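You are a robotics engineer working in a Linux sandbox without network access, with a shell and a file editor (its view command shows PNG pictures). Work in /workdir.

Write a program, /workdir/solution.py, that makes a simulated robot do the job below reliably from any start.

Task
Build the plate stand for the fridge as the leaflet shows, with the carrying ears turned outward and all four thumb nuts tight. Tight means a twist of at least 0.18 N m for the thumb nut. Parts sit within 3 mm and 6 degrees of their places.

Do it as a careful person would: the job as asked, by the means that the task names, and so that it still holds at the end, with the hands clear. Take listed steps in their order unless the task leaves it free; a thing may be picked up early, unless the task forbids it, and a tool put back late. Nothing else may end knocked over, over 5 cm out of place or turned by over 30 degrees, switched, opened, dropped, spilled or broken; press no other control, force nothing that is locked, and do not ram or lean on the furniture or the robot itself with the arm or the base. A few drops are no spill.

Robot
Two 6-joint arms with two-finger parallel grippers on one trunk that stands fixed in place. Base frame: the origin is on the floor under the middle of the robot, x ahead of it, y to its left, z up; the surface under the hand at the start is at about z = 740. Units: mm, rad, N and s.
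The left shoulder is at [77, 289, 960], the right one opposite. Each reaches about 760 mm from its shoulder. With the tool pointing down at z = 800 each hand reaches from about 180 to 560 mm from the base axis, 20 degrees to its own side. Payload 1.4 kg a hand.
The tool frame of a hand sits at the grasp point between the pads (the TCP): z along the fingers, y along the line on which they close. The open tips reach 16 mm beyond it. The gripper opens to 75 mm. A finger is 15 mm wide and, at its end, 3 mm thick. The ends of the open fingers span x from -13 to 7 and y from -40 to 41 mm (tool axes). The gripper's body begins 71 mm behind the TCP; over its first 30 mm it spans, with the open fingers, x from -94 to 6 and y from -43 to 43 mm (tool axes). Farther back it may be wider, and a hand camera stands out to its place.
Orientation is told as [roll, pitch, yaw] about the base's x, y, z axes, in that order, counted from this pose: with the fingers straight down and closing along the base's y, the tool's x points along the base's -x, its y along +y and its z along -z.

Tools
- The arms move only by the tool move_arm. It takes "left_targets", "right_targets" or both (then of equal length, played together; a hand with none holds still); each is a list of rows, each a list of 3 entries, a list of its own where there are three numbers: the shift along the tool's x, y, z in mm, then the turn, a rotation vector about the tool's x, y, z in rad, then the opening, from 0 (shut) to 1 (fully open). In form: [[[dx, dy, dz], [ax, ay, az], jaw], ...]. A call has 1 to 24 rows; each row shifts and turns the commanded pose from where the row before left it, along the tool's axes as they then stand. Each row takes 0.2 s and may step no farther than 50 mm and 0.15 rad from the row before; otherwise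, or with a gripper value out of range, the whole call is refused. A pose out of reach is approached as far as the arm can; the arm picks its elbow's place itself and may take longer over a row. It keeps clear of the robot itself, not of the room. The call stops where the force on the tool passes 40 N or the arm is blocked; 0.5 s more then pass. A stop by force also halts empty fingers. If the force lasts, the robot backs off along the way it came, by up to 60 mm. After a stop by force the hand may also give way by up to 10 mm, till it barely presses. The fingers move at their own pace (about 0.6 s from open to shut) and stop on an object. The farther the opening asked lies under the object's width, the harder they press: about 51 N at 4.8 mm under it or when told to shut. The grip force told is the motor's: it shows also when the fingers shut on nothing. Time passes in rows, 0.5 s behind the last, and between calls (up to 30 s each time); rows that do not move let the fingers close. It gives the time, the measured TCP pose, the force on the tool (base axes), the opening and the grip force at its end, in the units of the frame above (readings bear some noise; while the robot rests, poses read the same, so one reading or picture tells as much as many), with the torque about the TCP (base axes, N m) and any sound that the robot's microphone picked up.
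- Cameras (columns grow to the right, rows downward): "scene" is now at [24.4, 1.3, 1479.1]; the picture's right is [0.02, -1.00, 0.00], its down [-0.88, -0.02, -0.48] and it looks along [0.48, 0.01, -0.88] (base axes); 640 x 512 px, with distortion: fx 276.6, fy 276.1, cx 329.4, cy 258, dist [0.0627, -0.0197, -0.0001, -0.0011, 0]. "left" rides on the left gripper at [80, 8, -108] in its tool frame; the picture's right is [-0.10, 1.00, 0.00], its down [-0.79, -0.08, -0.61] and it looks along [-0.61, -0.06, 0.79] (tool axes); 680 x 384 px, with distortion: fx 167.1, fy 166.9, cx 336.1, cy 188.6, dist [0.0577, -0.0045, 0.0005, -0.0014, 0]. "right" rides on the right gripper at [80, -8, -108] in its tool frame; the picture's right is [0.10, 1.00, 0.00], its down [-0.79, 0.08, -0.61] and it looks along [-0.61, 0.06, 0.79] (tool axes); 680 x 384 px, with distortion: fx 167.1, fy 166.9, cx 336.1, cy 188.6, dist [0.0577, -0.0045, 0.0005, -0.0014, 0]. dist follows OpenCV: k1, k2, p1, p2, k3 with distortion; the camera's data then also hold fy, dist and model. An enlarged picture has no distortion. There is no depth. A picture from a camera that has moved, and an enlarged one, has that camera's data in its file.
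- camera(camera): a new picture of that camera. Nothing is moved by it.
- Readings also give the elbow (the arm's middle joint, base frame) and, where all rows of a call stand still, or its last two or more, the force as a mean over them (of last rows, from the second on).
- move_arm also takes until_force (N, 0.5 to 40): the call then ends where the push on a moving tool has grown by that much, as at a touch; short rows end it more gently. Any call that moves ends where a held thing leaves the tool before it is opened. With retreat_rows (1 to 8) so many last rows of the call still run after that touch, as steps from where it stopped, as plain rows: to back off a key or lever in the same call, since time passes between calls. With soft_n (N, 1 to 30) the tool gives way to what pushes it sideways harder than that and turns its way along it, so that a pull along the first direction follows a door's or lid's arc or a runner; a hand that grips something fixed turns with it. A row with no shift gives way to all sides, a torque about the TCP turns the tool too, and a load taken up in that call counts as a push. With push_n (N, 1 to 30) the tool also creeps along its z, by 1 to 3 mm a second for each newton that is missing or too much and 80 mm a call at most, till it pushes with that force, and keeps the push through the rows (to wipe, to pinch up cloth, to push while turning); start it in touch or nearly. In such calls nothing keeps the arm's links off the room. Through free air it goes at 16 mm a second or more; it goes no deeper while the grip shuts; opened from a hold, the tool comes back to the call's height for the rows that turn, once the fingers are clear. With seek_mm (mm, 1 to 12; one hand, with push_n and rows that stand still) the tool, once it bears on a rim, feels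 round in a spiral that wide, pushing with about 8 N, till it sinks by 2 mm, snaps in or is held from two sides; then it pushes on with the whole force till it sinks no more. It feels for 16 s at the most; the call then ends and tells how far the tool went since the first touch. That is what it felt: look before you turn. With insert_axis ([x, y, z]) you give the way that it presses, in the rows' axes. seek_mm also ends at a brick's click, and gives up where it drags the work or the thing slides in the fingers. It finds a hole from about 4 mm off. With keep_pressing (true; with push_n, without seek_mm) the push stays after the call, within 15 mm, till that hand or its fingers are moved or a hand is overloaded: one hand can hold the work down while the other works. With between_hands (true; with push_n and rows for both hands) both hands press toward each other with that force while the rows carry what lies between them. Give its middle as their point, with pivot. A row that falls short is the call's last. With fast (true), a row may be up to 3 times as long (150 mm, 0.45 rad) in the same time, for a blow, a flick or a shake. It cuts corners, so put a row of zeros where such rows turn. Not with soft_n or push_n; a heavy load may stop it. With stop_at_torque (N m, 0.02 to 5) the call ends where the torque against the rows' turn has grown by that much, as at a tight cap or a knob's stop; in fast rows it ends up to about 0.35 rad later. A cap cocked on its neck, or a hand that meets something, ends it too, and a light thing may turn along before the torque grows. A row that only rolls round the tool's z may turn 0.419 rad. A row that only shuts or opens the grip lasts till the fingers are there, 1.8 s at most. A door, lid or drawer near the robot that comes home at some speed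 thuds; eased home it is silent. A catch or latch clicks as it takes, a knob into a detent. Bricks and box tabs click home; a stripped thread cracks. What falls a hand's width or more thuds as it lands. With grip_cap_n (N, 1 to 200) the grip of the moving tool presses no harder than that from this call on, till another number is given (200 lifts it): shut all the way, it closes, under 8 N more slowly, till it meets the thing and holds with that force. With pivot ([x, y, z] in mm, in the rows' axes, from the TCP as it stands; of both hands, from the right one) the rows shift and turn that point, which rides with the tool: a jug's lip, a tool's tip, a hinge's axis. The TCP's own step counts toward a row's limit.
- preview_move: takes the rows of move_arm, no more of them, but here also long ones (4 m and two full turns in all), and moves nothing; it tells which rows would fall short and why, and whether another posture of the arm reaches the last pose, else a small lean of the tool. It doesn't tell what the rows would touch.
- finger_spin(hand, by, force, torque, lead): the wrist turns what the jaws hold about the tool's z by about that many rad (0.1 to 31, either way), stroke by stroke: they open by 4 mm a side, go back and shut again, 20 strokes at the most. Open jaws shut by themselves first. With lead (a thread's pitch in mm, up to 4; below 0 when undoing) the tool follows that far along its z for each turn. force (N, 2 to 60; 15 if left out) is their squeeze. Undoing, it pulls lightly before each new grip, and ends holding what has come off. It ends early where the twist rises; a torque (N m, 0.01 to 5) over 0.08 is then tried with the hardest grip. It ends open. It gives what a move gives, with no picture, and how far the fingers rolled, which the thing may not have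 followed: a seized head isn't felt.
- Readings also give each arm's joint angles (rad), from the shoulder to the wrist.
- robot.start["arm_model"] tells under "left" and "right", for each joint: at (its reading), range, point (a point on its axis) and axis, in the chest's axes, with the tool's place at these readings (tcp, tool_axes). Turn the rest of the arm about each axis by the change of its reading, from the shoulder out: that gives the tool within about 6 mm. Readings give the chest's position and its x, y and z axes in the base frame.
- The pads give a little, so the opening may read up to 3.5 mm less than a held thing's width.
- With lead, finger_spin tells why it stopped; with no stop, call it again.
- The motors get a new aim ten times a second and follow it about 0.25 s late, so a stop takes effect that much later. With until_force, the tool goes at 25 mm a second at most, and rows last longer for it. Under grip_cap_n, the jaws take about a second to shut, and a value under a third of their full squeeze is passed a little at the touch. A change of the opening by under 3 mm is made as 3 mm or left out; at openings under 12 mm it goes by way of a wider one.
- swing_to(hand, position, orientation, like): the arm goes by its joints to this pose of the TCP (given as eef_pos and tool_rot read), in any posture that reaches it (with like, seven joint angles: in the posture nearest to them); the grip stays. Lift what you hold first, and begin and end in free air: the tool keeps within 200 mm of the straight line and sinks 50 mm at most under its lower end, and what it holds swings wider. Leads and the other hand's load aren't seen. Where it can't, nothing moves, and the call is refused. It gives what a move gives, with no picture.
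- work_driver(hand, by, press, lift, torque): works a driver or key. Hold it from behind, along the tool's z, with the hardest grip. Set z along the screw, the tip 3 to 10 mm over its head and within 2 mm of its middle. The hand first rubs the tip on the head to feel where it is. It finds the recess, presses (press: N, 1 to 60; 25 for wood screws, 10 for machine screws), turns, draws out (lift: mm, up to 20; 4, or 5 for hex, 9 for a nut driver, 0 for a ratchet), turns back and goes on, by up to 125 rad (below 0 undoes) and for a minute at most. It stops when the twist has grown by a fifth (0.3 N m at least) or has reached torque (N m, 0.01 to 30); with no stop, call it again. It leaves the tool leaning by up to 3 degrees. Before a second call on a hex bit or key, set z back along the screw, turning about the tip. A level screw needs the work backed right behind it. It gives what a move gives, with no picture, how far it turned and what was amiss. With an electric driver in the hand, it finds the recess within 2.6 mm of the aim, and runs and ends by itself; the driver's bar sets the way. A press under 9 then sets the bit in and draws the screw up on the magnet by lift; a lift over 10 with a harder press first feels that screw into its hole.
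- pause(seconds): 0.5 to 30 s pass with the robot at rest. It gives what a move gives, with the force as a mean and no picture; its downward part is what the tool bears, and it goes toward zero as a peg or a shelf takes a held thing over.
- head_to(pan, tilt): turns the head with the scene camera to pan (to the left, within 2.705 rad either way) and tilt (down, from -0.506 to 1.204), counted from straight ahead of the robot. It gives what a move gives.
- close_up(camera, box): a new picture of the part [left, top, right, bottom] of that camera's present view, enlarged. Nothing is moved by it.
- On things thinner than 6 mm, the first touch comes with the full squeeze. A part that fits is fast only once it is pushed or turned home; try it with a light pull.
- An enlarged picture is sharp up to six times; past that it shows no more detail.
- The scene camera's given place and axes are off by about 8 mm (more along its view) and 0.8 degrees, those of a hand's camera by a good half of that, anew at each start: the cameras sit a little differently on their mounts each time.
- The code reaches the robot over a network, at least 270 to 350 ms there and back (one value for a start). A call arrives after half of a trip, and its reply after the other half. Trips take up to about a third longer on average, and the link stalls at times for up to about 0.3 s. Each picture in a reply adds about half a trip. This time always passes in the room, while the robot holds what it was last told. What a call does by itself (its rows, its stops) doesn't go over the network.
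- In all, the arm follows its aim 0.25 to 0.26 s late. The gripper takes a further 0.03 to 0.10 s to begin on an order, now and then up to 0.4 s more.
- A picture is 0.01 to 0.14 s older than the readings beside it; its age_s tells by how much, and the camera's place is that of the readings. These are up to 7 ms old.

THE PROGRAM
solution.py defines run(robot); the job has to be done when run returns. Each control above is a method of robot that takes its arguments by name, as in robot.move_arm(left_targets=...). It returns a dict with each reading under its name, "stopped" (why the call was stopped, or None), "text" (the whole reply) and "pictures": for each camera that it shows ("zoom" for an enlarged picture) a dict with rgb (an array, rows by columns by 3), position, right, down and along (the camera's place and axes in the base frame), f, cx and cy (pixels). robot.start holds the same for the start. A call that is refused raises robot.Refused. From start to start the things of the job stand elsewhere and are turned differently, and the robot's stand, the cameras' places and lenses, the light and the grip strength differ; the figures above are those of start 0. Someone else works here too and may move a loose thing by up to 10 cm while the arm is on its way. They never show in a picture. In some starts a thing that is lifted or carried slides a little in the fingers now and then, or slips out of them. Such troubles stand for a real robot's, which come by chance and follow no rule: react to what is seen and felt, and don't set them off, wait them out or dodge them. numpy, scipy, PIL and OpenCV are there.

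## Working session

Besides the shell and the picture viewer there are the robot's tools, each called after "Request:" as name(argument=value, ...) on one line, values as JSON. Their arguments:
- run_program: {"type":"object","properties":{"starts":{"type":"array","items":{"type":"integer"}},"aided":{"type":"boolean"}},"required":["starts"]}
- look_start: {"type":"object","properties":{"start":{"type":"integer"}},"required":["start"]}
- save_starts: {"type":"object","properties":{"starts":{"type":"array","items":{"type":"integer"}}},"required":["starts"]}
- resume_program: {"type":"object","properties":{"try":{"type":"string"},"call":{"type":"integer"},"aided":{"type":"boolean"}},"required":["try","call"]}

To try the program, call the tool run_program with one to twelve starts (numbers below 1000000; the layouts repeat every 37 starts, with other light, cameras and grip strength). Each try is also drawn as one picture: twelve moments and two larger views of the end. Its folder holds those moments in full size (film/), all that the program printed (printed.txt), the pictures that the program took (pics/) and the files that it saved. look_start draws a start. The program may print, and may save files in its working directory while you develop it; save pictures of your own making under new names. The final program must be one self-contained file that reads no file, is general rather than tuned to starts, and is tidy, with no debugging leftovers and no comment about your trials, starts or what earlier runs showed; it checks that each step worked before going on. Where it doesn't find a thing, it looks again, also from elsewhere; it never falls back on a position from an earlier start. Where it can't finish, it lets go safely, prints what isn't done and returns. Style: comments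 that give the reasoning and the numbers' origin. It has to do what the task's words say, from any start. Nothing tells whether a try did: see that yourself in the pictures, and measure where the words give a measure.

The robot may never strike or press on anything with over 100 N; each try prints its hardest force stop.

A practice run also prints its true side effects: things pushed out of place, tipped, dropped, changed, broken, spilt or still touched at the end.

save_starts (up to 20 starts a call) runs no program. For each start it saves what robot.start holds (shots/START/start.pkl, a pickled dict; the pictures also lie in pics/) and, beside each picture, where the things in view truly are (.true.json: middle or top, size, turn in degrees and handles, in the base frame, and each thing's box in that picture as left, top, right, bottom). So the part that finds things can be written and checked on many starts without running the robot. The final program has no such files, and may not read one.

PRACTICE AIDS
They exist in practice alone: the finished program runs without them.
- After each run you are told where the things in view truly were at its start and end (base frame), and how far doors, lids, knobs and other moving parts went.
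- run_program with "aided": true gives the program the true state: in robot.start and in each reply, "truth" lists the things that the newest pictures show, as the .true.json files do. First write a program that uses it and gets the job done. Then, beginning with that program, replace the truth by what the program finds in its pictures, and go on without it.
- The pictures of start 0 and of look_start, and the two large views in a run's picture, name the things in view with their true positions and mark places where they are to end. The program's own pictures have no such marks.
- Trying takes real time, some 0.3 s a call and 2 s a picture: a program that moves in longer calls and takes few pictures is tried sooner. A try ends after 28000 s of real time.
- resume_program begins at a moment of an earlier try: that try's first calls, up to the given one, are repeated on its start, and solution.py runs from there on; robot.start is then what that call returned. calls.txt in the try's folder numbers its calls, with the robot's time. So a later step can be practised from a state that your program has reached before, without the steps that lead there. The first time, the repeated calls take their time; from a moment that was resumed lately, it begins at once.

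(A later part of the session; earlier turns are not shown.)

```bash
cd /workdir; ls; ls p src; cat build.sh; wc -l p/*.py; cat p/10_geometry.py p/20_shapes.py
```

```text
build.sh
bundle.py
data.py
dev.py
kin.py
mont.py
p
pics
runs
shots
solution.py
src
start0
t_base.py
t_base2.py
t_base3.py
t_col.py
t_col2.py
t_dims.py
t_err.py
t_fing.py
t_fr.py
t_grip.py
t_load.py
t_survey.py
tab.py
tmp
p:
10_geometry.py
20_shapes.py
30_vision.py
40_survey.py

src:
e_cal.py
e_geo.py
e_side.py
e_survey.py
k0.py
m0.py
v0.py
#!/bin/sh
cd /workdir; cat p/[1-9]*.py "$@" > ${OUT:-solution.py}
  135 p/10_geometry.py
  220 p/20_shapes.py
  227 p/30_vision.py
  154 p/40_survey.py
  736 total
"""Builds the plate stand: ring, short sleeves, bars, long sleeves, bars, ears, thumb nuts.

Parts are found by fitting their outlines in the pictures. A small planner picks arm and grip
for each of them, with a stop to change the grip where no single one will do. Just over its
place, the part and the stand are measured in the same hand picture, so that the arm's own
errors drop out. Units are mm, rad and N; a pose is a 4 x 4 matrix.
"""
import itertools
import re

import cv2
import numpy as np
from scipy.spatial import ConvexHull
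from scipy.spatial.transform import Rotation

# ---------------------------------------------------------------------------------- geometry

TABLE = 740.0
SIDES = {"left": 1.0, "right": -1.0}
UP = np.array([0.0, 0.0, 1.0])
DOWN = np.diag([-1.0, 1.0, -1.0, 1.0])  # the tool with its fingers straight down
norm = np.linalg.norm


def unit(v):
    return np.asarray(v, float) / norm(v, axis=-1, keepdims=True)


def shift(x=0.0, y=0.0, z=0.0):
    T = np.eye(4)
    T[:3, 3] = x, y, z
    return T


def turn(axis, angle):
    """Turn about coordinate axis 0, 1 or 2; an array of angles gives an array of poses."""
    angle = np.asarray(angle, float)
    T = np.tile(np.eye(4), angle.shape + (1, 1))
    i, j = (axis + 1) % 3, (axis + 2) % 3
    T[..., i, i] = T[..., j, j] = np.cos(angle)
    T[..., j, i] = np.sin(angle)
    T[..., i, j] = -np.sin(angle)
    return T


def inv(T):
    out = T.copy()
    out[..., :3, :3] = np.swapaxes(T[..., :3, :3], -1, -2)
    out[..., :3, 3] = -(out[..., :3, :3] @ T[..., :3, 3:])[..., 0]
    return out


def put(T, points):
    """Points (n, 3) moved by one pose or by each of an array of poses."""
    moved = np.asarray(points, float) @ np.swapaxes(T[..., :3, :3], -1, -2)
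    return moved + (T[..., None, :3, 3] if moved.ndim > 1 else T[:3, 3])


def twist(x):
    """Pose from a shift x[:3] and a rotation vector x[3:]."""
    T = shift(*x[:3])
    T[:3, :3] = cv2.Rodrigues(np.array(x[3:], float))[0]
    return T


def untwist(T):
    return np.r_[T[:3, 3], Rotation.from_matrix(T[:3, :3]).as_rotvec()]


def angle_between(A, B):
    return norm(untwist(inv(A) @ B)[3:])


def tilt_of(T):
    return np.arccos(np.clip(T[2, 2], -1, 1))


def yaw_of(T):
    return np.arctan2(T[1, 0], T[0, 0])


def around(count):
    return np.arange(count) * 2 * np.pi / count


# -------------------------------------------------------------------------------- kinematics
# Link lengths and joint ranges are those of robot.start["arm_model"], in closed form.

LOW = np.array([-2.583, -1.536, 0.035, -1.536, 0.035, -2.059])
HIGH = np.array([3.019, 2.059, 3.054, 1.536, 3.107, 2.059])
UPPER_ARM, FOREARM, WRIST_LINK = 264.0, np.hypot(245, 60), 74.05
STRAIGHT = np.arctan2(60, 245)  # the elbow's reading when the arm is stretched
TCP = np.array([44.0, 0.0, 166.3])  # from the wrist point, in tool axes
FLANGE = turn(1, np.pi / 2) @ shift(*TCP)


def links(sign, q):
    """Frames of the elbow, the wrist's pitch joint, the wrist point and the tool."""
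    q = np.moveaxis(q, -1, 0)
    shoulder = shift(60, 300 * sign, 960) @ turn(2, -sign * q[0]) @ shift(20) @ turn(1, q[1])
    elbow = shoulder @ shift(z=UPPER_ARM) @ turn(1, q[2] - np.pi / 2)
    pitch = elbow @ shift(245, 0, 60) @ turn(1, q[3])
    wrist = pitch @ shift(WRIST_LINK)
    tool = wrist @ turn(2, sign * (q[4] - np.pi / 2)) @ turn(0, -sign * q[5]) @ FLANGE
    return elbow, pitch, wrist, tool


def forward(sign, q):
    return links(sign, q)[3]


def inverse(sign, T):
    """Joint angles (elbow up) for one tool pose or an array of them; NaN where out of reach."""
    w = T[..., :3, 3] - T[..., :3, :3] @ TCP - [60, 300 * sign, 960]
    azimuth = np.arctan2(w[..., 1], w[..., 0])
    L = turn(2, -azimuth) @ T
    lean = np.arcsin(np.clip(L[..., 1, 2], -1, 1))
    pitch = np.arctan2(-L[..., 2, 2], L[..., 0, 2])
    M = turn(2, -lean) @ turn(1, -pitch) @ L
    x = np.hypot(w[..., 0], w[..., 1]) - 20 - WRIST_LINK * np.cos(pitch)
    h = w[..., 2] + WRIST_LINK * np.sin(pitch)
    c = (x * x + h * h - UPPER_ARM ** 2 - FOREARM ** 2) / (2 * UPPER_ARM * FOREARM)
    bend = np.arccos(np.where(abs(c) < 1, c, np.nan))
    lift = np.arctan2(x, h) - np.arctan2(FOREARM * np.sin(bend), UPPER_ARM + FOREARM * np.cos(bend))
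    elbow = bend + STRAIGHT
    return np.stack([-sign * azimuth, lift, elbow, pitch - lift - elbow + np.pi / 2,
                     np.pi / 2 + sign * lean, -sign * np.arctan2(M[..., 2, 1], M[..., 1, 1])], -1)


def slack(q):
    """How far a posture keeps from the joints' ends and from a stretched elbow (rad)."""
    ends = np.minimum(q - LOW, HIGH - q).min(-1)
    return np.nan_to_num(np.minimum(ends, (q[..., 2] - STRAIGHT - 0.25) / 2), nan=-1)


# ------------------------------------------------------------------------------------ shapes
# A body is a list of boxes and tubes. Each tells its edges as seen from an eye (points,
# tangents), what it hides, and a core: balls that fill it, for colour checks and collisions.

def circle(centre, radius, step):
    a = around(max(10, int(2 * np.pi * radius / step)))
    out = np.column_stack([np.cos(a), np.sin(a), 0 * a])
    return np.add(centre, radius * out), np.cross(UP, out), out


def spread(lo, hi, step):
    """The middles of pieces about one step long from lo to hi."""
    n = max(1, int((hi - lo) / step))
    return lo + (np.arange(n) + 0.5) * (hi - lo) / n


class Hull:
    """The convex solid round some corners."""

    def __init__(self, corners):
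        self.corners = np.array(corners, float)
        self.planes = np.unique(ConvexHull(self.corners).equations.round(6), axis=0)

    def hides(self, eye, points, grow):
        rate = (points - eye) @ self.planes[:, :3].T
        t = (grow - self.planes @ np.r_[eye, 1]) / np.where(abs(rate) < 1e-9, 1e-9, rate)
        return np.where(rate <= -1e-9, t, 0).max(1).clip(0) < np.where(rate > -1e-9, t, 1).min(1).clip(None, 1)


class Box(Hull):
    def __init__(self, lo, hi, colour="", holes=()):
        super().__init__(list(itertools.product(*zip(lo, hi))))
        self.lo, self.hi, self.colour, self.holes = np.array(lo, float), np.array(hi, float), colour, holes
        self.ball = r = (self.hi - self.lo).min() / 2
        rows = [np.linspace(a + r, b - r, 1 + int(np.ceil((b - a - 2 * r) / max(2 * r, 9)))) for a, b in zip(lo, hi)]
        self.core = np.array(list(itertools.product(*rows)))

    def edges(self, eye, step):
        for a in range(3):
            b, c = (a + 1) % 3, (a + 2) % 3
            along = spread(self.lo[a], self.hi[a], step)
            for (vb, sb), (vc, sc) in itertools.product(*[((self.lo[k], -1), (self.hi[k], 1)) for k in (b, c)]):
                if (eye[b] - vb) * sb > 0 or (eye[c] - vc) * sc > 0:
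                    points = np.empty((len(along), 3))
                    points[:, a], points[:, b], points[:, c] = along, vb, vc
                    yield points, np.tile(np.eye(3)[a], (len(along), 1))
        for x, y, r in self.holes:
            yield circle((x, y, self.hi[2] if eye[2] > self.hi[2] else self.lo[2]), r, step / 2)[:2]


class Tube:
    """Upright round thing. `rims` names the ends (-1 foot, 1 top) that show as an edge."""

    def __init__(self, z0, z1, radius, bore=0.0, colour="", at=(0, 0), rims=(-1, 1)):
        self.at, self.z0, self.z1, self.radius, self.bore = np.array(at, float), z0, z1, radius, bore
        self.colour, self.rims = colour, rims
        self.corners = np.vstack([circle((*at, z), radius, radius / 3)[0] for z in (z0, z1)])
        if radius < 10:
            self.ball = radius
            ends = min(radius / 2, (z1 - z0) / 2)
            heights = np.linspace(z0 + ends, z1 - ends, 1 + int((z1 - z0) / max(radius, 7)))
            self.core = np.array([(*at, z) for z in heights])
        else:
            self.ball = min(radius - bore, z1 - z0) / 2
            heights = np.unique([z0 + self.ball, z1 - self.ball])
            self.core = np.vstack([circle((*at, z), radius - self.ball, 9)[0] for z in heights])

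    def edges(self, eye, step):
        away = eye[:2] - self.at
        if norm(away) > self.radius:
            z = spread(self.z0, self.z1, step)
            for a in np.arctan2(away[1], away[0]) + np.arccos(self.radius / norm(away)) * np.array([1, -1]):
                side = self.at + self.radius * np.array([np.cos(a), np.sin(a)])
                yield np.column_stack([np.tile(side, (len(z), 1)), z]), np.tile(UP, (len(z), 1))
        for end in self.rims:
            z = self.z1 if end > 0 else self.z0
            points, tangents, out = circle((*self.at, z), self.radius, min(step, self.radius / 3))
            facing = (eye[2] - z) * end > 0
            seen = facing | (((eye - points) * out).sum(1) > 0)
            yield points[seen], tangents[seen]
            if self.bore and facing:
                yield circle((*self.at, z), self.bore, min(step, self.bore / 3))[:2]

    def hides(self, eye, points, grow):
        ray, e = points - eye, eye[:2] - self.at
        a, b = (ray[:, :2] ** 2).sum(1) + 1e-12, ray[:, :2] @ e

        def inside(r):
            w = np.sqrt(np.maximum(b * b - a * (e @ e - r * r), 0))
            return (-b - w) / a, (-b + w) / a

        dz = np.where(abs(ray[:, 2]) < 1e-9, 1e-9, ray[:, 2])
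        ta, tb = (self.z0 - grow - eye[2]) / dz, (self.z1 + grow - eye[2]) / dz
        t0, t1 = inside(self.radius + grow)
        t0, t1 = np.maximum(t0, np.minimum(ta, tb)).clip(0), np.minimum(t1, np.maximum(ta, tb)).clip(None, 1)
        if self.radius < 50 or not self.bore:
            return t0 < t1
        u0, u1 = inside(self.bore - grow)
        return (t0 < t1) & ~((u0 <= t0) & (u1 >= t1))


def balls(body, X):
    """The core of a body at pose X as rows of x, y, z, radius."""
    return np.vstack([np.column_stack([put(X, s.core), np.full(len(s.core), s.ball)]) for s in body])


# The hand in tool axes. Tip and body sizes are given with the robot; the fingers' flare and
# the camera on its stalk were measured in pictures of the hand. A finger's y counts from its
# inner face.
TIP = 16.0
FINGER = [Hull([(x, y, z) for z, back, thick in rows for x in (back, 7) for y in (0, thick)])
          for rows in (((TIP, -7, 3), (-10, -22, 9)), ((-10, -22, 9), (-35, -52, 20)),
                       ((-35, -52, 20), (-52, -94, 29), (-62, -94, 29)))]
PALM = [Box((-94, -43, -105), (6, 43, -62)), Box((-75, -31, -150), (-13, 31, -105)),
        Box((-13, -16, -126), (76, 16, -112)), Box((71, -22, -135), (104, 22, -102))]
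MIRROR = np.diag([1.0, -1.0, 1.0, 1.0])


def hand_at(T, opening):
    """The hand as a list of (body, pose)."""
    return [(PALM[:2], T), (FINGER, T @ shift(y=opening / 2)), (FINGER, T @ MIRROR @ shift(y=opening / 2))]


# ------------------------------------------------------------------------------------- parts
# All sizes were measured in enlarged pictures. A part's origin is the middle of its underside
# as it sits in the stand; the stand's is on the table under the middle of the board.

class Grip:
    """A way to hold a part: the tool's pose in the part's frame, and the width that is held.

    The pads' middle, 7 mm short of the tips, comes to `point`. `pitch` tips the tool about the
    closing line (above 0: the camera goes down), `lean` about the part's x.
    """

    def __init__(self, point, width, pitch=0, lean=0, flip=False, cost=0.0, final=True):
        self.pose = (shift(*point) @ turn(2, np.pi * flip) @ turn(0, np.radians(lean))
                     @ turn(1, -np.radians(pitch)) @ DOWN @ shift(z=7 - TIP))
        self.width, self.final = width, final
        self.cost = cost + (pitch / 45) ** 2 + abs(lean) / 5


class Kind:
    """A kind of part. `same` lists turns that change nothing, `rests` how it may lie."""

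    def __init__(self, name, body, same, rests, grips, holes=((0, 0),)):
        self.name, self.body, self.same, self.rests, self.grips = name, body, np.array(same), rests, grips
        self.holes = np.array([(x, y, 0.0) for x, y in holes])
        self.corners = np.vstack([s.corners for s in body])
        self.middle = (self.corners.min(0) + self.corners.max(0)) / 2
        self.size = norm(self.corners - self.middle, axis=1).max()
        self.round = len(self.same) > 2

    def centre(self, X):
        return put(X, self.middle)

    def bottom(self, X):
        return put(X, self.corners)[:, 2].min()

    def resting(self, R, xy, floor):
        """The pose with turn R that has its middle over xy and its lowest point on the floor."""
        return shift(*(xy[:2] - self.centre(R)[:2]), floor - self.bottom(R)) @ R


def tipped(axis, degrees, count):
    return list(turn(2, around(count)) @ turn(axis, np.radians(degrees)))


def sleeve(name, length, colour):
    over = shift(z=length) @ turn(1, np.pi)
    grips = [Grip((0, 0, z), 18, pitch, cost=cost) for z, cost in ((length - 15, 0), (length / 2, 0.5))
             for pitch in (-25, -12, 0, 15, 28, 40, 50, 60, 75, 90)]
    return Kind(name, [Tube(0, length, 9, 4.7, colour)], [*turn(2, around(24)), *(turn(2, around(24)) @ over)],
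                [np.eye(4)] + tipped(1, 90, 24)[:12], grips)


ROD_X, ROD_Y, ROD_TOP, BOARD_TOP, BOSS_TOP = 120.0, 45.0, 192.0, 16.0, 21.2
RODS = [(x * ROD_X, y * ROD_Y) for x in (1, -1) for y in (1, -1)]
HOLE = 4.8  # radius of the holes in bars and ears

STAND = Kind("base", [Box((-134.7, -74.5, 5), (134.7, 74.5, BOARD_TOP), "pine"),
                      Tube(BOARD_TOP, BOSS_TOP, 50.6, 0, "grey")]
             + [Tube(*size, at=rod, rims=rims) for rod in RODS
                for size, rims in (((BOARD_TOP, ROD_TOP - 1, 3.9), ()), ((ROD_TOP - 1, ROD_TOP, 3.3), (1,)))],
             turn(2, around(2)), tipped(0, 0, 120)[:60], [])
RING = Kind("ring", [Tube(0, 14, 60, 52, "green")], [*turn(2, around(24)), *(turn(2, around(24)) @ shift(z=14) @ turn(1, np.pi))],
            [np.eye(4)], [Grip((0, 56, 14), 8, pitch, flip=flip) for flip in (0, 1) for pitch in (0, 15)])
SHORT = sleeve("short sleeve", 58, "white")
LONG = sleeve("long sleeve", 78, "black")
BAR = Kind("bar", [Box((-135, -12, 0), (135, 12, 10), "pine", [(x, 0, HOLE) for x in (ROD_X, -ROD_X)]),
                   Box((-50.3, -6.6, 10), (50.3, 6.6, 11), "green")],
           turn(2, around(2)), [R for roll in (0, 180, 90) for R in tipped(0, roll, 120)[:120 if roll == 90 else 60]],
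           [Grip((x, 0, 8.5), 24, pitch, lean, cost=abs(x) / 50, final=abs(x) < 50 and not lean)
            for x in (0, 20, -20, 55, -55, 95, -95) for pitch in (-25, -12, 0, 12, 25, 42)
            for lean in ((0, 7, -7, 14, -14) if abs(x) != 20 else (0,))],
           [(ROD_X, 0), (-ROD_X, 0)])
EAR = Kind("ear", [Box((-57, -12, 0), (57, 12, 4), "green", [(x, 0, HOLE) for x in (ROD_Y, -ROD_Y)]),
                   Box((-24, 12, 0), (24, 28.3, 4), "green"), Box((-24, 28.3, 0), (24, 32, 15.5), "green")],
           [np.eye(4)], tipped(0, 0, 60) + tipped(0, 164, 60),
           [Grip((x, y, 6), width, pitch, flip=flip, cost=cost) for flip in (0, 1) for pitch in (-20, 0, 15, 28, 40)
            for x, y, width, cost in ((0, 10, 44, 0), (12, 10, 44, 0.5), (-12, 10, 44, 0.5))],
           [(ROD_Y, 0), (-ROD_Y, 0)])
NUT = Kind("thumb nut", [Tube(6, 15, 13.1, 4.35, "grey"), Tube(0, 6, 7.5, 4.35, "grey", rims=(-1,))],
           turn(2, around(24)),
           [np.eye(4), turn(1, np.pi)] + [R for tilt, n in ((22, 8), (45, 12), (68, 16), (90, 16)) for R in tipped(1, tilt, n)],
           [Grip((0, 0, 10.5), 26.5, pitch, final=pitch == 0) for pitch in (-45, -30, -15, 0, 15, 30, 45, 58)])
KIT = {RING: 1, SHORT: 4, BAR: 4, LONG: 4, EAR: 2, NUT: 4}

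# The leaflet's steps 2 to 8: the kind of part, and its places in the stand's frame. Each layer
# lies on the one before. An ear's lip is on its +y side, which has to point away from the middle.
LOWER_BARS = BOARD_TOP + 58
UPPER_BARS = LOWER_BARS + 10 + 78
STEPS = [(RING, [shift(z=BOARD_TOP)]),
         (SHORT, [shift(*rod, BOARD_TOP) for rod in RODS]),
         (BAR, [shift(0, y, LOWER_BARS) for y in (ROD_Y, -ROD_Y)]),
         (LONG, [shift(*rod, LOWER_BARS + 10) for rod in RODS]),
         (BAR, [shift(0, y, UPPER_BARS) for y in (ROD_Y, -ROD_Y)]),
         (EAR, [shift(end * ROD_X, 0, UPPER_BARS + 10) @ turn(2, -end * np.pi / 2) for end in (1, -1)]),
         (NUT, [shift(*rod, UPPER_BARS + 14) for rod in RODS])]
```

```bash
cd /workdir; cat p/30_vision.py p/40_survey.py
```

```text
# ------------------------------------------------------------------------------------ vision

def log_colours(rgb):
    """Per pixel: log red/green, log green/blue, log brightness. Light only shifts these."""
    L = np.log(cv2.GaussianBlur(rgb.astype(np.float32), (0, 0), 1.0) + 4)
    return np.dstack([L[..., 0] - L[..., 1], L[..., 1] - L[..., 2], L.mean(2)])


def table_colour(rgb):
    """The colour of the table, the largest orange thing in view; it serves as white balance."""
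    F = log_colours(rgb)
    return np.median(F[(F[..., 0] > 0.12) & (F[..., 1] > 0.18)], axis=0)


def ramp(value, zero, one):
    return np.clip((value - zero) / (one - zero), 0, 1).astype(np.float32)


def frame_of(picture):
    u, _, v = np.linalg.svd(np.column_stack([picture[k] for k in ("right", "down", "along")]))
    T = shift(*picture["position"])
    T[:3, :3] = u @ v
    return T


class Fit:
    """A fitted pose X, the share of its outline that lies on edges, and what the picture says
    about it: `info` is the inverse covariance of a small twist of `frame`."""

    def __init__(self, X, good=0.0, count=0, info=None, frame=None):
        self.X, self.good, self.count, self.info, self.frame = X, good, count, info, frame


class View:
    """An undistorted picture with the camera's pose, and all that is measured in it."""

    # Brightness and two colour differences: pine on the table differs in colour only.
    MIX = np.array([[0.33, 0.34, 0.33], [1.6, -1.6, 0], [0.6, 0.6, -1.2]], np.float32)

    def __init__(self, picture, camera, white, screens=()):
        self.rgb, self.camera, self.screens = picture["rgb"], camera, list(screens)
        self.f, self.c = picture["f"], np.array([picture["cx"], picture["cy"]])
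        self.size = np.array(self.rgb.shape[1::-1])
        # The root evens out edge strength between light and dark things.
        soft = cv2.GaussianBlur(self.rgb.astype(np.float32), (0, 0), 0.8)
        self.image = 20 * np.sqrt(soft + 8) @ self.MIX.T
        self.free = np.ones(self.rgb.shape[:2], np.float32)
        for body, X in self.screens:
            self.free[self.silhouette(body, X, 2)] = 0
        self.colours = self.classify(white)
        self.strength = None

    def classify(self, white):
        """How much each pixel looks like each material (0 to 1). The limits lie half way
        between the materials' measured colours, counted from that of the table."""
        red, yellow, light = np.moveaxis(log_colours(self.rgb) - white, 2, 0)
        wood = ramp(red, -0.14, -0.08) * ramp(yellow, -0.18, -0.10) * ramp(red, 0.2, 0.12)
        if wood.mean() > 0.05:
            light = light - np.clip(np.median(light[wood > 0.5]), -0.3, 0.3)
        green = ramp(red, -0.40, -0.52)
        grey = ramp(yellow, -0.12, -0.20) * (1 - green)
        maps = dict(wood=wood, green=green, grey=grey, pine=wood * ramp(yellow, 0.03, 0.10),
                    white=grey * ramp(light, -0.12, 0.15), black=ramp(light, -0.7, -1.0) * (1 - green))
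        return {name: m * self.free for name, m in maps.items()}

    def pixels(self, points):
        local = put(inv(self.camera), points)
        return self.c + self.f * local[..., :2] / np.maximum(local[..., 2:], 1.0)

    def ground(self, pixels, height):
        """Where the rays through the pixels meet the level plane at that height."""
        rays = np.insert((np.asarray(pixels) - self.c) / self.f, 2, 1, axis=-1) @ self.camera[:3, :3].T
        return self.camera[:3, 3] + rays * (height - self.camera[2, 3]) / np.minimum(rays[..., 2:], -1e-3)

    def scale(self, point):
        """Pixels per mm at a point."""
        return self.f / max(put(inv(self.camera), point)[2], 20.0)

    def inside(self, pixels, rim=4):
        return ((pixels >= rim) & (pixels < self.size - 1 - rim)).all(-1)

    def read(self, image, pixels):
        u = np.clip(np.round(pixels), 0, self.size - 1).astype(int)
        return image[u[..., 1], u[..., 0]]

    def silhouette(self, body, X, grow=0):
        mask = np.zeros(self.rgb.shape[:2], np.uint8)
        for solid in body:
            u = np.clip(self.pixels(put(X, solid.corners)), -5000, 5000)
            if body is RING.body:
                for rim in np.split(u, 2):
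                    cv2.polylines(mask, [np.int32(rim)], True, 1, 1 + int(16 * self.scale(X[:3, 3])))
            else:
                cv2.fillConvexPoly(mask, cv2.convexHull(np.int32(np.round(u))), 1)
        return cv2.dilate(mask, np.ones((2 * grow + 1,) * 2)) > 0

    def hidden(self, points, things, grow):
        out = np.zeros(len(points), bool)
        for body, X in things:
            back = np.linalg.inv(X)
            eye, local = put(back, self.camera[:3, 3]), put(back, points)
            for solid in body:
                out |= solid.hides(eye, local, grow)
        return out

    def outline(self, things, others=(), gap=5):
        """Visible edge points of things [(body, pose)], `gap` pixels apart: where they are, their
        pixels, and the edge's normals in the picture."""
        points, tangents = [], []
        for body, X in things:
            eye = put(inv(X), self.camera[:3, 3])
            step = gap / self.scale(put(X, body[0].corners.mean(0)))
            P, T = map(np.vstack, zip(*[e for solid in body for e in solid.edges(eye, step)]))
            points.append(put(X, P))
            tangents.append(T @ X[:3, :3].T)
        P, T = np.vstack(points), np.vstack(tangents)
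        keep = self.inside(self.pixels(P))
        P, T = P[keep], T[keep]
        keep = ~self.hidden(P, things, -0.15) & ~self.hidden(P, [*self.screens, *others], 0.8)
        P, T = P[keep], T[keep]
        u = self.pixels(P)
        t = self.pixels(P + 0.01 * T) - u
        return P, u, t[:, ::-1] * [1, -1] / (norm(t, axis=1, keepdims=True) + 1e-12)

    def seek(self, u, n, width):
        """The offset along each normal to the likeliest edge, and a weight for it."""
        steps = np.arange(-width - 2, width + 3)
        profile = 0
        for aside in (-2, 0, 2):
            grid = np.float32(u[:, None] + steps[:, None] * n[:, None] + aside * (n[:, ::-1] * [1, -1])[:, None])
            profile = profile + cv2.remap(self.image, grid, None, cv2.INTER_LINEAR, borderMode=cv2.BORDER_REPLICATE)
        slope = norm(profile[:, 2:] - profile[:, :-2], axis=2) / 6
        mid, steps = slope[:, 1:-1], steps[2:-2]
        peak = (mid >= slope[:, :-2]) & (mid > slope[:, 2:])
        j = (np.sqrt(mid) * peak * np.exp(-0.5 * (steps / (0.8 * width)) ** 2)).argmax(1)
        i = np.arange(len(u))
        a, b, c = slope[i, j], slope[i, j + 1], slope[i, j + 2]
        offset = steps[j] + peak[i, j] * 0.5 * (a - c) / np.minimum(a - 2 * b + c, -1e-6)
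        return offset, peak[i, j] * ramp(b, 1.2, 5)

    def fit(self, parts, X, sigma, prior=None, axes=np.eye(4), others=(), widths=(6, 4, 3, 2, 2)):
        """Moves X till the outline of the rigid group `parts` [(body, pose in X)] lies on edges.

        `sigma` is how far it is expected from `prior`: three shifts and three turns along `axes`.
        """
        prior = X if prior is None else prior
        frame = axes.copy()
        frame[:3, 3] = put(prior @ parts[0][1], parts[0][0][0].corners.mean(0))
        stiff = np.diag(1 / np.square(sigma))
        for width in widths:
            P, u, n = self.outline([(body, X @ Y) for body, Y in parts], others)
            if len(P) < 12:
                return Fit(X)
            offset, weight = self.seek(u, n, width)
            Q = put(inv(self.camera), P)
            pull = self.f / Q[:, 2:] * np.column_stack([n, -(n * Q[:, :2] / Q[:, 2:]).sum(1)])
            pull = pull @ self.camera[:3, :3].T @ frame[:3, :3]
            J = np.hstack([pull, np.cross(put(inv(frame), P), pull)])
            gone, x = untwist(inv(frame) @ X @ inv(prior) @ frame), np.zeros(6)
            for noise in np.array([0.6, 0.45, 0.3]) * width:
                w = weight / (1 + ((offset - J @ x) / noise) ** 2) ** 2 / max(noise, 1) ** 2
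                info = J.T @ (J * w[:, None])
                x = np.linalg.solve(info + stiff, J.T @ (w * offset) - stiff @ gone)
            X = frame @ twist(x) @ inv(frame) @ X
        near = max(0.8, 0.3 * self.scale(frame[:3, 3]))  # bevels move an edge by some 0.3 mm
        good = np.mean((abs(offset - J @ x) < near) * ramp(weight, 0.05, 0.3))
        return Fit(X, good, len(P), info, frame)

    def paint(self, things, others=()):
        """Pixels that the things' cores fall on, by colour."""
        solids = [([solid], X) for body, X in things for solid in body]
        out = {}
        for i, ((solid,), X) in enumerate(solids):
            if solid.colour:
                P = put(X, solid.core[::1 + len(solid.core) // 40])
                rest = [s for j, s in enumerate(solids) if j != i and s[0][0].colour != solid.colour]
                u = self.pixels(P[~self.hidden(P, [*rest, *self.screens, *others], 0.5)])
                out.setdefault(solid.colour, []).extend(u[self.inside(u)])
        return {colour: np.array(u) for colour, u in out.items() if u}

    def coloured(self, things, others=()):
        """The share of the things' area that has the right colour, by the worst of their colours."""
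        shares = [self.read(self.colours[c], u).mean() for c, u in self.paint(things, others).items() if len(u) > 2]
        return min(shares, default=0.0)

    def slide(self, things, reach, others=()):
        """The shift in pixels, up to `reach`, at which outline and colours match best, and how well."""
        if self.strength is None:
            soft = cv2.GaussianBlur(self.image, (0, 0), 0.8)
            gx, gy = (cv2.Sobel(soft, -1, d, 1 - d, scale=1 / 8) for d in (1, 0))
            M = np.array([norm(gx * np.cos(a) + gy * np.sin(a), axis=2) for a in around(16)[:8]])
            M = np.sqrt(np.minimum(M / 10, 1)) * self.free
            self.strength = [cv2.GaussianBlur(np.float32(m), (0, 0), 1.0) for m in (M - 0.7 * M.mean(0)).clip(0) * 2]

        def mean_crop(images, pixels):
            total = np.zeros((2 * reach + 1,) * 2, np.float32)
            for image, (x, y) in zip(images, np.round(pixels).astype(int) - reach):
                crop = image[max(y, 0):y + 2 * reach + 1, max(x, 0):x + 2 * reach + 1]
                total[max(-y, 0):max(-y, 0) + crop.shape[0], max(-x, 0):max(-x, 0) + crop.shape[1]] += crop
            return total / len(pixels)

        _, u, n = self.outline(things, others, gap=7)
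        if len(u) < 12:
            return 0.0, np.zeros(2)
        bins = np.round(np.arctan2(n[:, 1], n[:, 0]) * 8 / np.pi).astype(int) % 8
        score = mean_crop([self.strength[k] for k in bins], u)
        paint = self.paint(things, others)
        for colour, u in paint.items():
            score += 0.5 / len(paint) * mean_crop(itertools.repeat(self.colours[colour]), u)
        y, x = np.unravel_index(score.argmax(), score.shape)
        return score[y, x], np.array([x, y]) - reach

    def match(self, kind, guesses, reach, sigma, others=(), extra=(), keep=3):
        """The best fit of a resting part, from guesses that may be `reach` mm off sideways."""
        parts = [(kind.body, np.eye(4)), *extra]
        tried = []
        for X in guesses:
            centre = kind.centre(X)
            pixels = int(min(reach * self.scale(centre), 150))
            score, step = self.slide([(body, X @ Y) for body, Y in parts], pixels, others)
            tried.append((score, shift(*(self.ground(self.pixels(centre) + step, centre[2]) - centre)) @ X))
        fits = [self.fit(parts, X, sigma, others=others) for _, X in sorted(tried, key=lambda t: -t[0])[:keep]]
        for fit in fits:
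            fit.colour = self.coloured([(body, fit.X @ Y) for body, Y in parts], others)
        return max(fits, key=lambda fit: fit.good + 0.5 * fit.colour)


# ------------------------------------------------------------------------------------ survey

MAT = 8.0  # thickness of the kit's mats, and again the height of the rails on them
LYING = (15, 15, 2, 0.12, 0.12, 0.1)  # how far a resting part may be from its guess (mm, rad)
LEVEL = (20, 20, 10, 0.03, 0.03, 0.1)  # the same for the stand, seen by a camera that is a little off


class Part:
    def __init__(self, kind, X, good=1.0):
        self.kind, self.X, self.good = kind, X, good
        self.failed = []  # where the tool was in grips that came to nothing

    @property
    def centre(self):
        return self.kind.centre(self.X)

    @property
    def thing(self):
        return self.kind.body, self.X


class Chart:
    """The table from above in 5 mm cells: where it is bare, where it ends, where the leaflet is."""

    def __init__(self, views):
        self.x, self.y = np.arange(150, 900, 5.0), np.arange(-800, 850, 5.0)
        cells = np.dstack([*np.meshgrid(self.x, self.y, indexing="ij"), np.full((len(self.x), len(self.y)), TABLE)])
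        maps = {}
        for colour in ("wood", "pine", "white"):
            seen = [v.read(v.colours[colour], u) * v.inside(u) for v in views for u in [v.pixels(cells)]]
            maps[colour] = np.uint8(np.max(seen, axis=0) > 0.5)
        self.wood = maps["wood"]
        rows = self.y[self.wood.sum(0) > 25]
        self.sides = rows.min(), rows.max()
        # The leaflet is the one large white thing; the near edge of its outline is where it stands.
        card = cv2.morphologyEx(maps["white"], cv2.MORPH_OPEN, np.ones((3, 13)))
        card[:, (self.y < self.sides[0] + 40) | (self.y > self.sides[1] - 40)] = 0
        card[self.x < 450] = 0
        _, labels, stats, _ = cv2.connectedComponentsWithStats(cv2.morphologyEx(card, cv2.MORPH_CLOSE, np.ones((9, 3))))
        self.leaflet = None
        if len(stats) > 1 and stats[1:, 4].max() > 600:
            card = labels == 1 + stats[1:, 4].argmax()
            front = np.where(card.any(0), self.x[card.argmax(0)], np.inf)
            foot = np.flatnonzero(front < np.median(front[np.isfinite(front)]) + 40)
            line = cv2.fitLine(np.float32(np.column_stack([self.y[foot], front[foot]])), cv2.DIST_FAIR, 3, 0.01, 0.01)[:, 0]
            self.leaflet = np.array([(line[3] + (y - line[2]) * line[1] / line[0], y) for y in self.y[foot[[0, -1]]]])

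    def on_table(self, xy):
        """Whether points lie where a part can be: on the table and not behind the leaflet."""
        x, y = xy[..., 0], xy[..., 1]
        inside = (x > 150) & (x < 800) & (y > self.sides[0]) & (y < self.sides[1])
        if self.leaflet is not None:
            (x0, y0), (x1, y1) = self.leaflet
            inside &= ~((y > y0) & (y < y1) & (x > x0 + (x1 - x0) * (y - y0) / (y1 - y0)))
        return inside

    def bare(self, points):
        i = np.clip(np.round((points[..., 0] - self.x[0]) / 5).astype(int), 0, len(self.x) - 1)
        j = np.clip(np.round((points[..., 1] - self.y[0]) / 5).astype(int), 0, len(self.y) - 1)
        return self.wood[i, j] > 0


def floor_under(view, kind, X, stand):
    """The height on which a part probably lies, by what shows round its foot."""
    centre = kind.centre(X)
    if stand is not None:
        x, y, _ = put(inv(stand), centre)
        if abs(x) < 135 and abs(y) < 75:
            return TABLE + (BOSS_TOP if np.hypot(x, y) < 50 else BOARD_TOP)
    core = balls(kind.body, X)
    core = core[core[:, 2] - core[:, 3] < kind.bottom(X) + 8]
    rim = np.vstack([circle((x, y, kind.bottom(X)), r + 5, 10)[0] for x, y, _, r in core[::1 + len(core) // 12]])
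    u = view.pixels(rim)
    u = u[~view.read(view.silhouette(kind.body, X, 1), u)]
    wood = view.read(view.colours["wood"], u).mean() if len(u) else 0.5
    return TABLE + ramp(wood, 0.85, 0.3) * MAT * (2 if kind in (BAR, EAR) else 1)


def seed_map(view, colour, scale):
    """Peaks where a part of that colour may be."""
    if colour != "grey":
        return view.colours[colour].copy()
    # A steel nut is hardly lighter than the mat, but it has edges that run every way.
    gx, gy = (cv2.Sobel(view.image, -1, d, 1 - d, scale=1 / 8).clip(-8, 8) for d in (1, 0))
    xx, xy, yy = (cv2.GaussianBlur((a * b).sum(2), (0, 0), 8 * scale) for a, b in ((gx, gx), (gx, gy), (gy, gy)))
    weaker = (xx + yy) / 2 - np.hypot((xx - yy) / 2, xy)
    return np.sqrt(weaker.clip(0)) / 2 * ramp(cv2.GaussianBlur(view.colours["grey"], (0, 0), 5 * scale), 0.2, 0.5)


# By colour: which kinds it may show (with the rests in which it does), over what radius it is
# averaged to find them (mm), and the least peak that is worth a try.
SEEDS = (("green", ((RING, slice(None)), (BAR, slice(60)), (EAR, slice(None))), 4, 0.5),
         ("black", ((LONG, slice(None)),), 5, 0.6),
         ("white", ((SHORT, slice(None)),), 4, 0.5),
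         ("pine", ((BAR, slice(60, None)),), 7, 0.6),
         ("grey", ((NUT, slice(None)),), 2, 0.45))


def search(view, chart, stand, known, lane=(-900, 900)):
    """The loose parts in a view, between two values of y, other than the things already known."""
    grid = np.dstack(np.meshgrid(*map(np.arange, view.size)))
    ground = view.ground(grid, TABLE + 12)
    open_ = chart.on_table(ground) & (ground[..., 1] > lane[0]) & (ground[..., 1] < lane[1])
    scale = view.scale(view.ground(view.size / 2, TABLE))
    known, found = list(known), []
    for body, X in known:
        open_ &= ~view.silhouette(body, X, 1 + int(2 * scale))
    for colour, kinds, radius, least in SEEDS:
        rest = seed_map(view, colour, scale) * open_
        for _ in range(14):
            peaks = cv2.GaussianBlur(rest, (0, 0), radius * scale)
            _, height, _, seed = cv2.minMaxLoc(peaks)
            if height < least:
                break
            tries = []
            for kind, which in kinds:
                guesses = [kind.resting(R, np.zeros(2), TABLE + 6) for R in kind.rests[which]]
                guesses = [shift(*view.ground(seed, kind.centre(X)[2])[:2]) @ X for X in guesses]
                reach = 55 if colour == "green" and kind is BAR else kind.size
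                tries.append((view.match(kind, guesses, reach, LYING, known), kind))
            fit, kind = max(tries, key=lambda t: t[0].good + t[0].colour)
            covered = view.silhouette(kind.body, fit.X, 1 + int(2 * scale))
            if fit.good > 0.45 and fit.colour > 0.5 and covered[seed[::-1]]:
                # One view can't tell near from high: slide it along the ray onto what it lies on.
                centre = kind.centre(fit.X)
                lift = floor_under(view, kind, fit.X, stand) - kind.bottom(fit.X)
                X = shift(*(view.ground(view.pixels(centre), centre[2] + lift) - centre)) @ fit.X
                found.append(Part(kind, X, fit.good))
                known.append(found[-1].thing)
                open_ &= ~covered
                rest[covered] = 0
            cv2.circle(rest, seed, int((18 if colour == "grey" else 4 * radius) * scale), 0, -1)
    return found


def find_stand(view, seated):
    """The stand, with the parts that are in it, anywhere in a view."""
    scale = view.scale(view.ground(view.size / 2, TABLE))
    peaks = cv2.GaussianBlur(view.colours["pine"], (0, 0), 50 * scale)
    best = None
    for _ in range(3):
        seed = cv2.minMaxLoc(peaks)[3]
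        guesses = [shift(*view.ground(seed, TABLE + BOARD_TOP)[:2], TABLE) @ R for R in STAND.rests]
        if seated:
            guesses += [X @ turn(2, np.pi) for X in guesses]
        fit = view.match(STAND, guesses, 110, LEVEL, extra=seated)
        if best is None or fit.good > best.good:
            best = fit
        if best.good > 0.6:
            break
        cv2.circle(peaks, seed, int(120 * scale), 0, -1)
    return best
```

```bash
cd /workdir; cat dev.py data.py t_survey.py mont.py; cat src/m0.py
```

```text
import glob,time,pickle,sys
for _f in sorted(glob.glob('/workdir/p/[1-9]*.py')): exec(compile(open(_f).read(),_f,'exec'))
from data import *
np.set_printoptions(precision=2,suppress=True,linewidth=170)
def draw(v,things,im=None,col=(0,255,0),others=(),k=1):
    if im is None: im=cv2.resize(v.rgb,None,fx=k,fy=k,interpolation=cv2.INTER_CUBIC)[...,::-1].copy()
    for u in v.outline(things,others,gap=3)[1]: cv2.circle(im,tuple(np.round((u+.5)*k-.5).astype(int)),0 if k==1 else 1,col,-1)
    return im
def grid(ims,cols,f,scale=1):
    h=max(i.shape[0] for i in ims);w=max(i.shape[1] for i in ims); M=np.zeros((h*((len(ims)+cols-1)//cols),w*cols,3),np.uint8)
    for n,i in enumerate(ims): M[n//cols*h:n//cols*h+i.shape[0],n%cols*w:n%cols*w+i.shape[1]]=i
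    cv2.imwrite(f,M if scale==1 else cv2.resize(M,None,fx=scale,fy=scale,interpolation=cv2.INTER_AREA))
import json,glob,pickle,numpy as np
from PIL import Image
def loadpic(f):
    j={k:(np.array(v) if isinstance(v,list) else v) for k,v in json.load(open(f[:-4]+'.json')).items()}; j['rgb']=np.array(Image.open(f).convert('RGB')); return j
def tiles(s): return [loadpic(f) for f in sorted(glob.glob(f'/workdir/runs/00{4 if s<10 else 8}_start{s}/pics/*zoom.png'))]
def truth(s):
    seen=[]
    T=[t for c in ['scene','left','right'] for t in json.load(open(f'/workdir/shots/{s}/pics/000_{c}.true.json'))['things']]
    if s>=10: T+=pickle.load(open(f'/workdir/runs/008_start{s}/log.pkl','rb'))['truth']
    for t in T:
        if not any(u['name']==t['name'] and np.linalg.norm(np.array(u['centre'])-t['centre'])<5 for u in seen): seen.append(t)
    return seen
exec(open('/workdir/dev.py').read())
NAMES={'plate ring':RING,'plate bar':BAR,'carrying ear':EAR,'short sleeve':SHORT,'long sleeve':LONG,'thumb nut':NUT}
out={}
for s in map(int,sys.argv[1:]):
    t0=time.time(); P=tiles(s); white=table_colour(P[1]['rgb']); tr=truth(s)
    v=View(P[1],frame_of(P[1]),white); f=find_stand(v,[])
    t=[t for t in tr if t['name']=='plate stand base'][0]; B=shift(*t['centre'][:2],TABLE)@turn(2,np.radians(t['yaw']))
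    if angle_between(B,f.X)>1.5: B=B@turn(2,np.pi)
    f=v.fit([(STAND.body,np.eye(4))],f.X,LEVEL,widths=(3,2,2))
    C=B@inv(f.X); V=[View(p,C@frame_of(p),white) for p in P]; t1=time.time()
    chart=Chart(V); parts=[]
    for v,lane in zip(V,((170,900),(-110,170),(-900,-110))):
        parts+=search(v,chart,B,[(STAND.body,B)]+[p.thing for p in parts],lane)
    print(s,'stand %.2f'%f.good,'t %.1f %.1f'%(t1-t0,time.time()-t1),chart.sides,None if chart.leaflet is None else chart.leaflet.round().ravel())
    for n,k in NAMES.items():
        mine=[p for p in parts if p.kind is k]; T=[t for t in tr if t['name']==n]; txt=''
        for p in mine:
            d=[p.centre-t['centre'] for t in T]; d=min(d,key=norm) if d else np.ones(3)*99
            txt+=' | %.2f T%d '%(p.good,np.degrees(tilt_of(p.X)))+('%.0f,%.0f,%.0f'%tuple(d) if norm(d)<25 else '@%.0f,%.0f'%tuple(p.centre[:2]))
        print('  ','!!' if len(mine)!=KIT[k] else '  ',k.name[:5],txt)
    ims=[draw(v,[(STAND.body,B)]+[p.thing for p in parts],col=(0,0,255)) for v in V]; grid(ims,3,f'tmp/sv{s}.png')
    pickle.dump((B,[(p.kind.name,p.X,p.good) for p in parts],chart.__dict__),open(f'tmp/sv{s}.pkl','wb'))
import sys
from PIL import Image
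def mont(files,out,cols=2,scale=1.0):
    ims=[Image.open(f).convert('RGB') for f in files]
    ims=[i.resize((int(i.width*scale),int(i.height*scale)),Image.LANCZOS) for i in ims]
    w=max(i.width for i in ims);h=max(i.height for i in ims)
    rows=(len(ims)+cols-1)//cols
    M=Image.new('RGB',(w*cols,h*rows))
    for k,i in enumerate(ims): M.paste(i,((k%cols)*w,(k//cols)*h))
    M.save(out)
if __name__=='__main__':
    mont(sys.argv[4:],sys.argv[1],int(sys.argv[2]),float(sys.argv[3]))
class Bot:
    def __init__(s,robot):
        s.r=robot; s.last=dict(robot.start); s.jaw={'left':1.,'right':1.}
        s.log=[]
    def take(s,r):
        s.last.update({k:v for k,v in r.items() if k!='pictures'}); return r
    def pose(s,side): return np.array(s.last[side+'_eef_pos']),rpy(s.last[side+'_tool_rot'])
    def q(s,side): return np.array(s.last[side+'_joint angles'])[[0,1,3,4,5,6]]
    def rows(s,side,poses,jaw=None):
        p,R=s.pose(side); out=[]
        if jaw is not None: s.jaw[side]=jaw
        for p2,R2 in poses:
            out.append([list(map(float,R.T@(p2-p))),list(map(float,logR(R.T@R2))),float(s.jaw[side])]); p,R=p2,R2
        return out
    def line(s,side,p2,R2,step=40,astep=0.12):
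        p,R=s.pose(side); w=logR(R.T@R2)
        n=int(max(1,np.ceil(np.linalg.norm(p2-p)/step),np.ceil(np.linalg.norm(w)/astep)))
        return [(p+(p2-p)*k/n,R@rotv(w*k/n)) for k in range(1,n+1)]
    def jline(s,side,q2,step=40,astep=0.12):
        q=s.q(side)
        for n in range(1,200):
            P=[fk(side,q+(q2-q)*k/n) for k in range(n+1)]
            if all(np.linalg.norm(b[0]-a[0])<step and np.linalg.norm(logR(a[1].T@b[1]))<astep for a,b in zip(P,P[1:])): return P[1:]
    def play(s,side,rows,**kw):
        for i in range(0,len(rows),24):
            r=s.take(s.r.move_arm(**{side+'_targets':rows[i:i+24]},**kw))
            if r['stopped']: print('STOP',r['stopped']); break
        return r
    def go(s,side,p,R,jaw=None,joint=False,**kw):
        p=np.array(p,float)
        poses=s.jline(side,ik(side,p,R)) if joint else s.line(side,p,R)
        return s.play(side,s.rows(side,poses,jaw),**kw)
    def pic(s,cam):
        p=s.r.camera(camera=cam)['pictures'][cam]; s.base=p; return p
    def zoom(s,cam,box):
        return s.r.close_up(camera=cam,box=[float(b) for b in box])['pictures']['zoom']
def proj(c,P):
    P=np.atleast_2d(P)-c['position']; z=P@c['along']; x=P@c['right']/z; y=P@c['down']/z
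    if 'dist' in c:
        k1,k2,p1,p2,k3=c['dist']; r=x*x+y*y; g=1+r*(k1+r*(k2+r*k3))
        x,y=x*g+2*p1*x*y+p2*(r+2*x*x),y*g+p1*(r+2*y*y)+2*p2*x*y
    return np.stack([c['cx']+c['f']*x,c['cy']+c.get('fy',c['f'])*y],1)
def park(b):
    for side in SG:
        p,R=b.pose(side)
        b.go(side,p+[30,0,50],Ry(-0.4)@R)
        b.go(side,[330,400*SG[side],1170],Rz(0.3*SG[side])@Ry(-1.1)@DOWN,joint=True)
def camtool(start,side):
    c=start['pictures'][side]; p=np.array(start[side+'_eef_pos']);R=rpy(start[side+'_tool_rot'])
    return {**{k:c[k] for k in('f','fy','cx','cy','dist')},'position':R.T@(c['position']-p),**{k:R.T@c[k] for k in('right','down','along')}}
def camat(ct,p,R):
    return {**ct,'position':p+R@ct['position'],**{k:R@ct[k] for k in('right','down','along')}}
def boxfor(c,P,size,pad=6):
    u=proj(c,P); lo=np.maximum(u.min(0)-pad,0); hi=np.minimum(u.max(0)+pad,size)
    return [lo[0],lo[1],hi[0],hi[1]]
```

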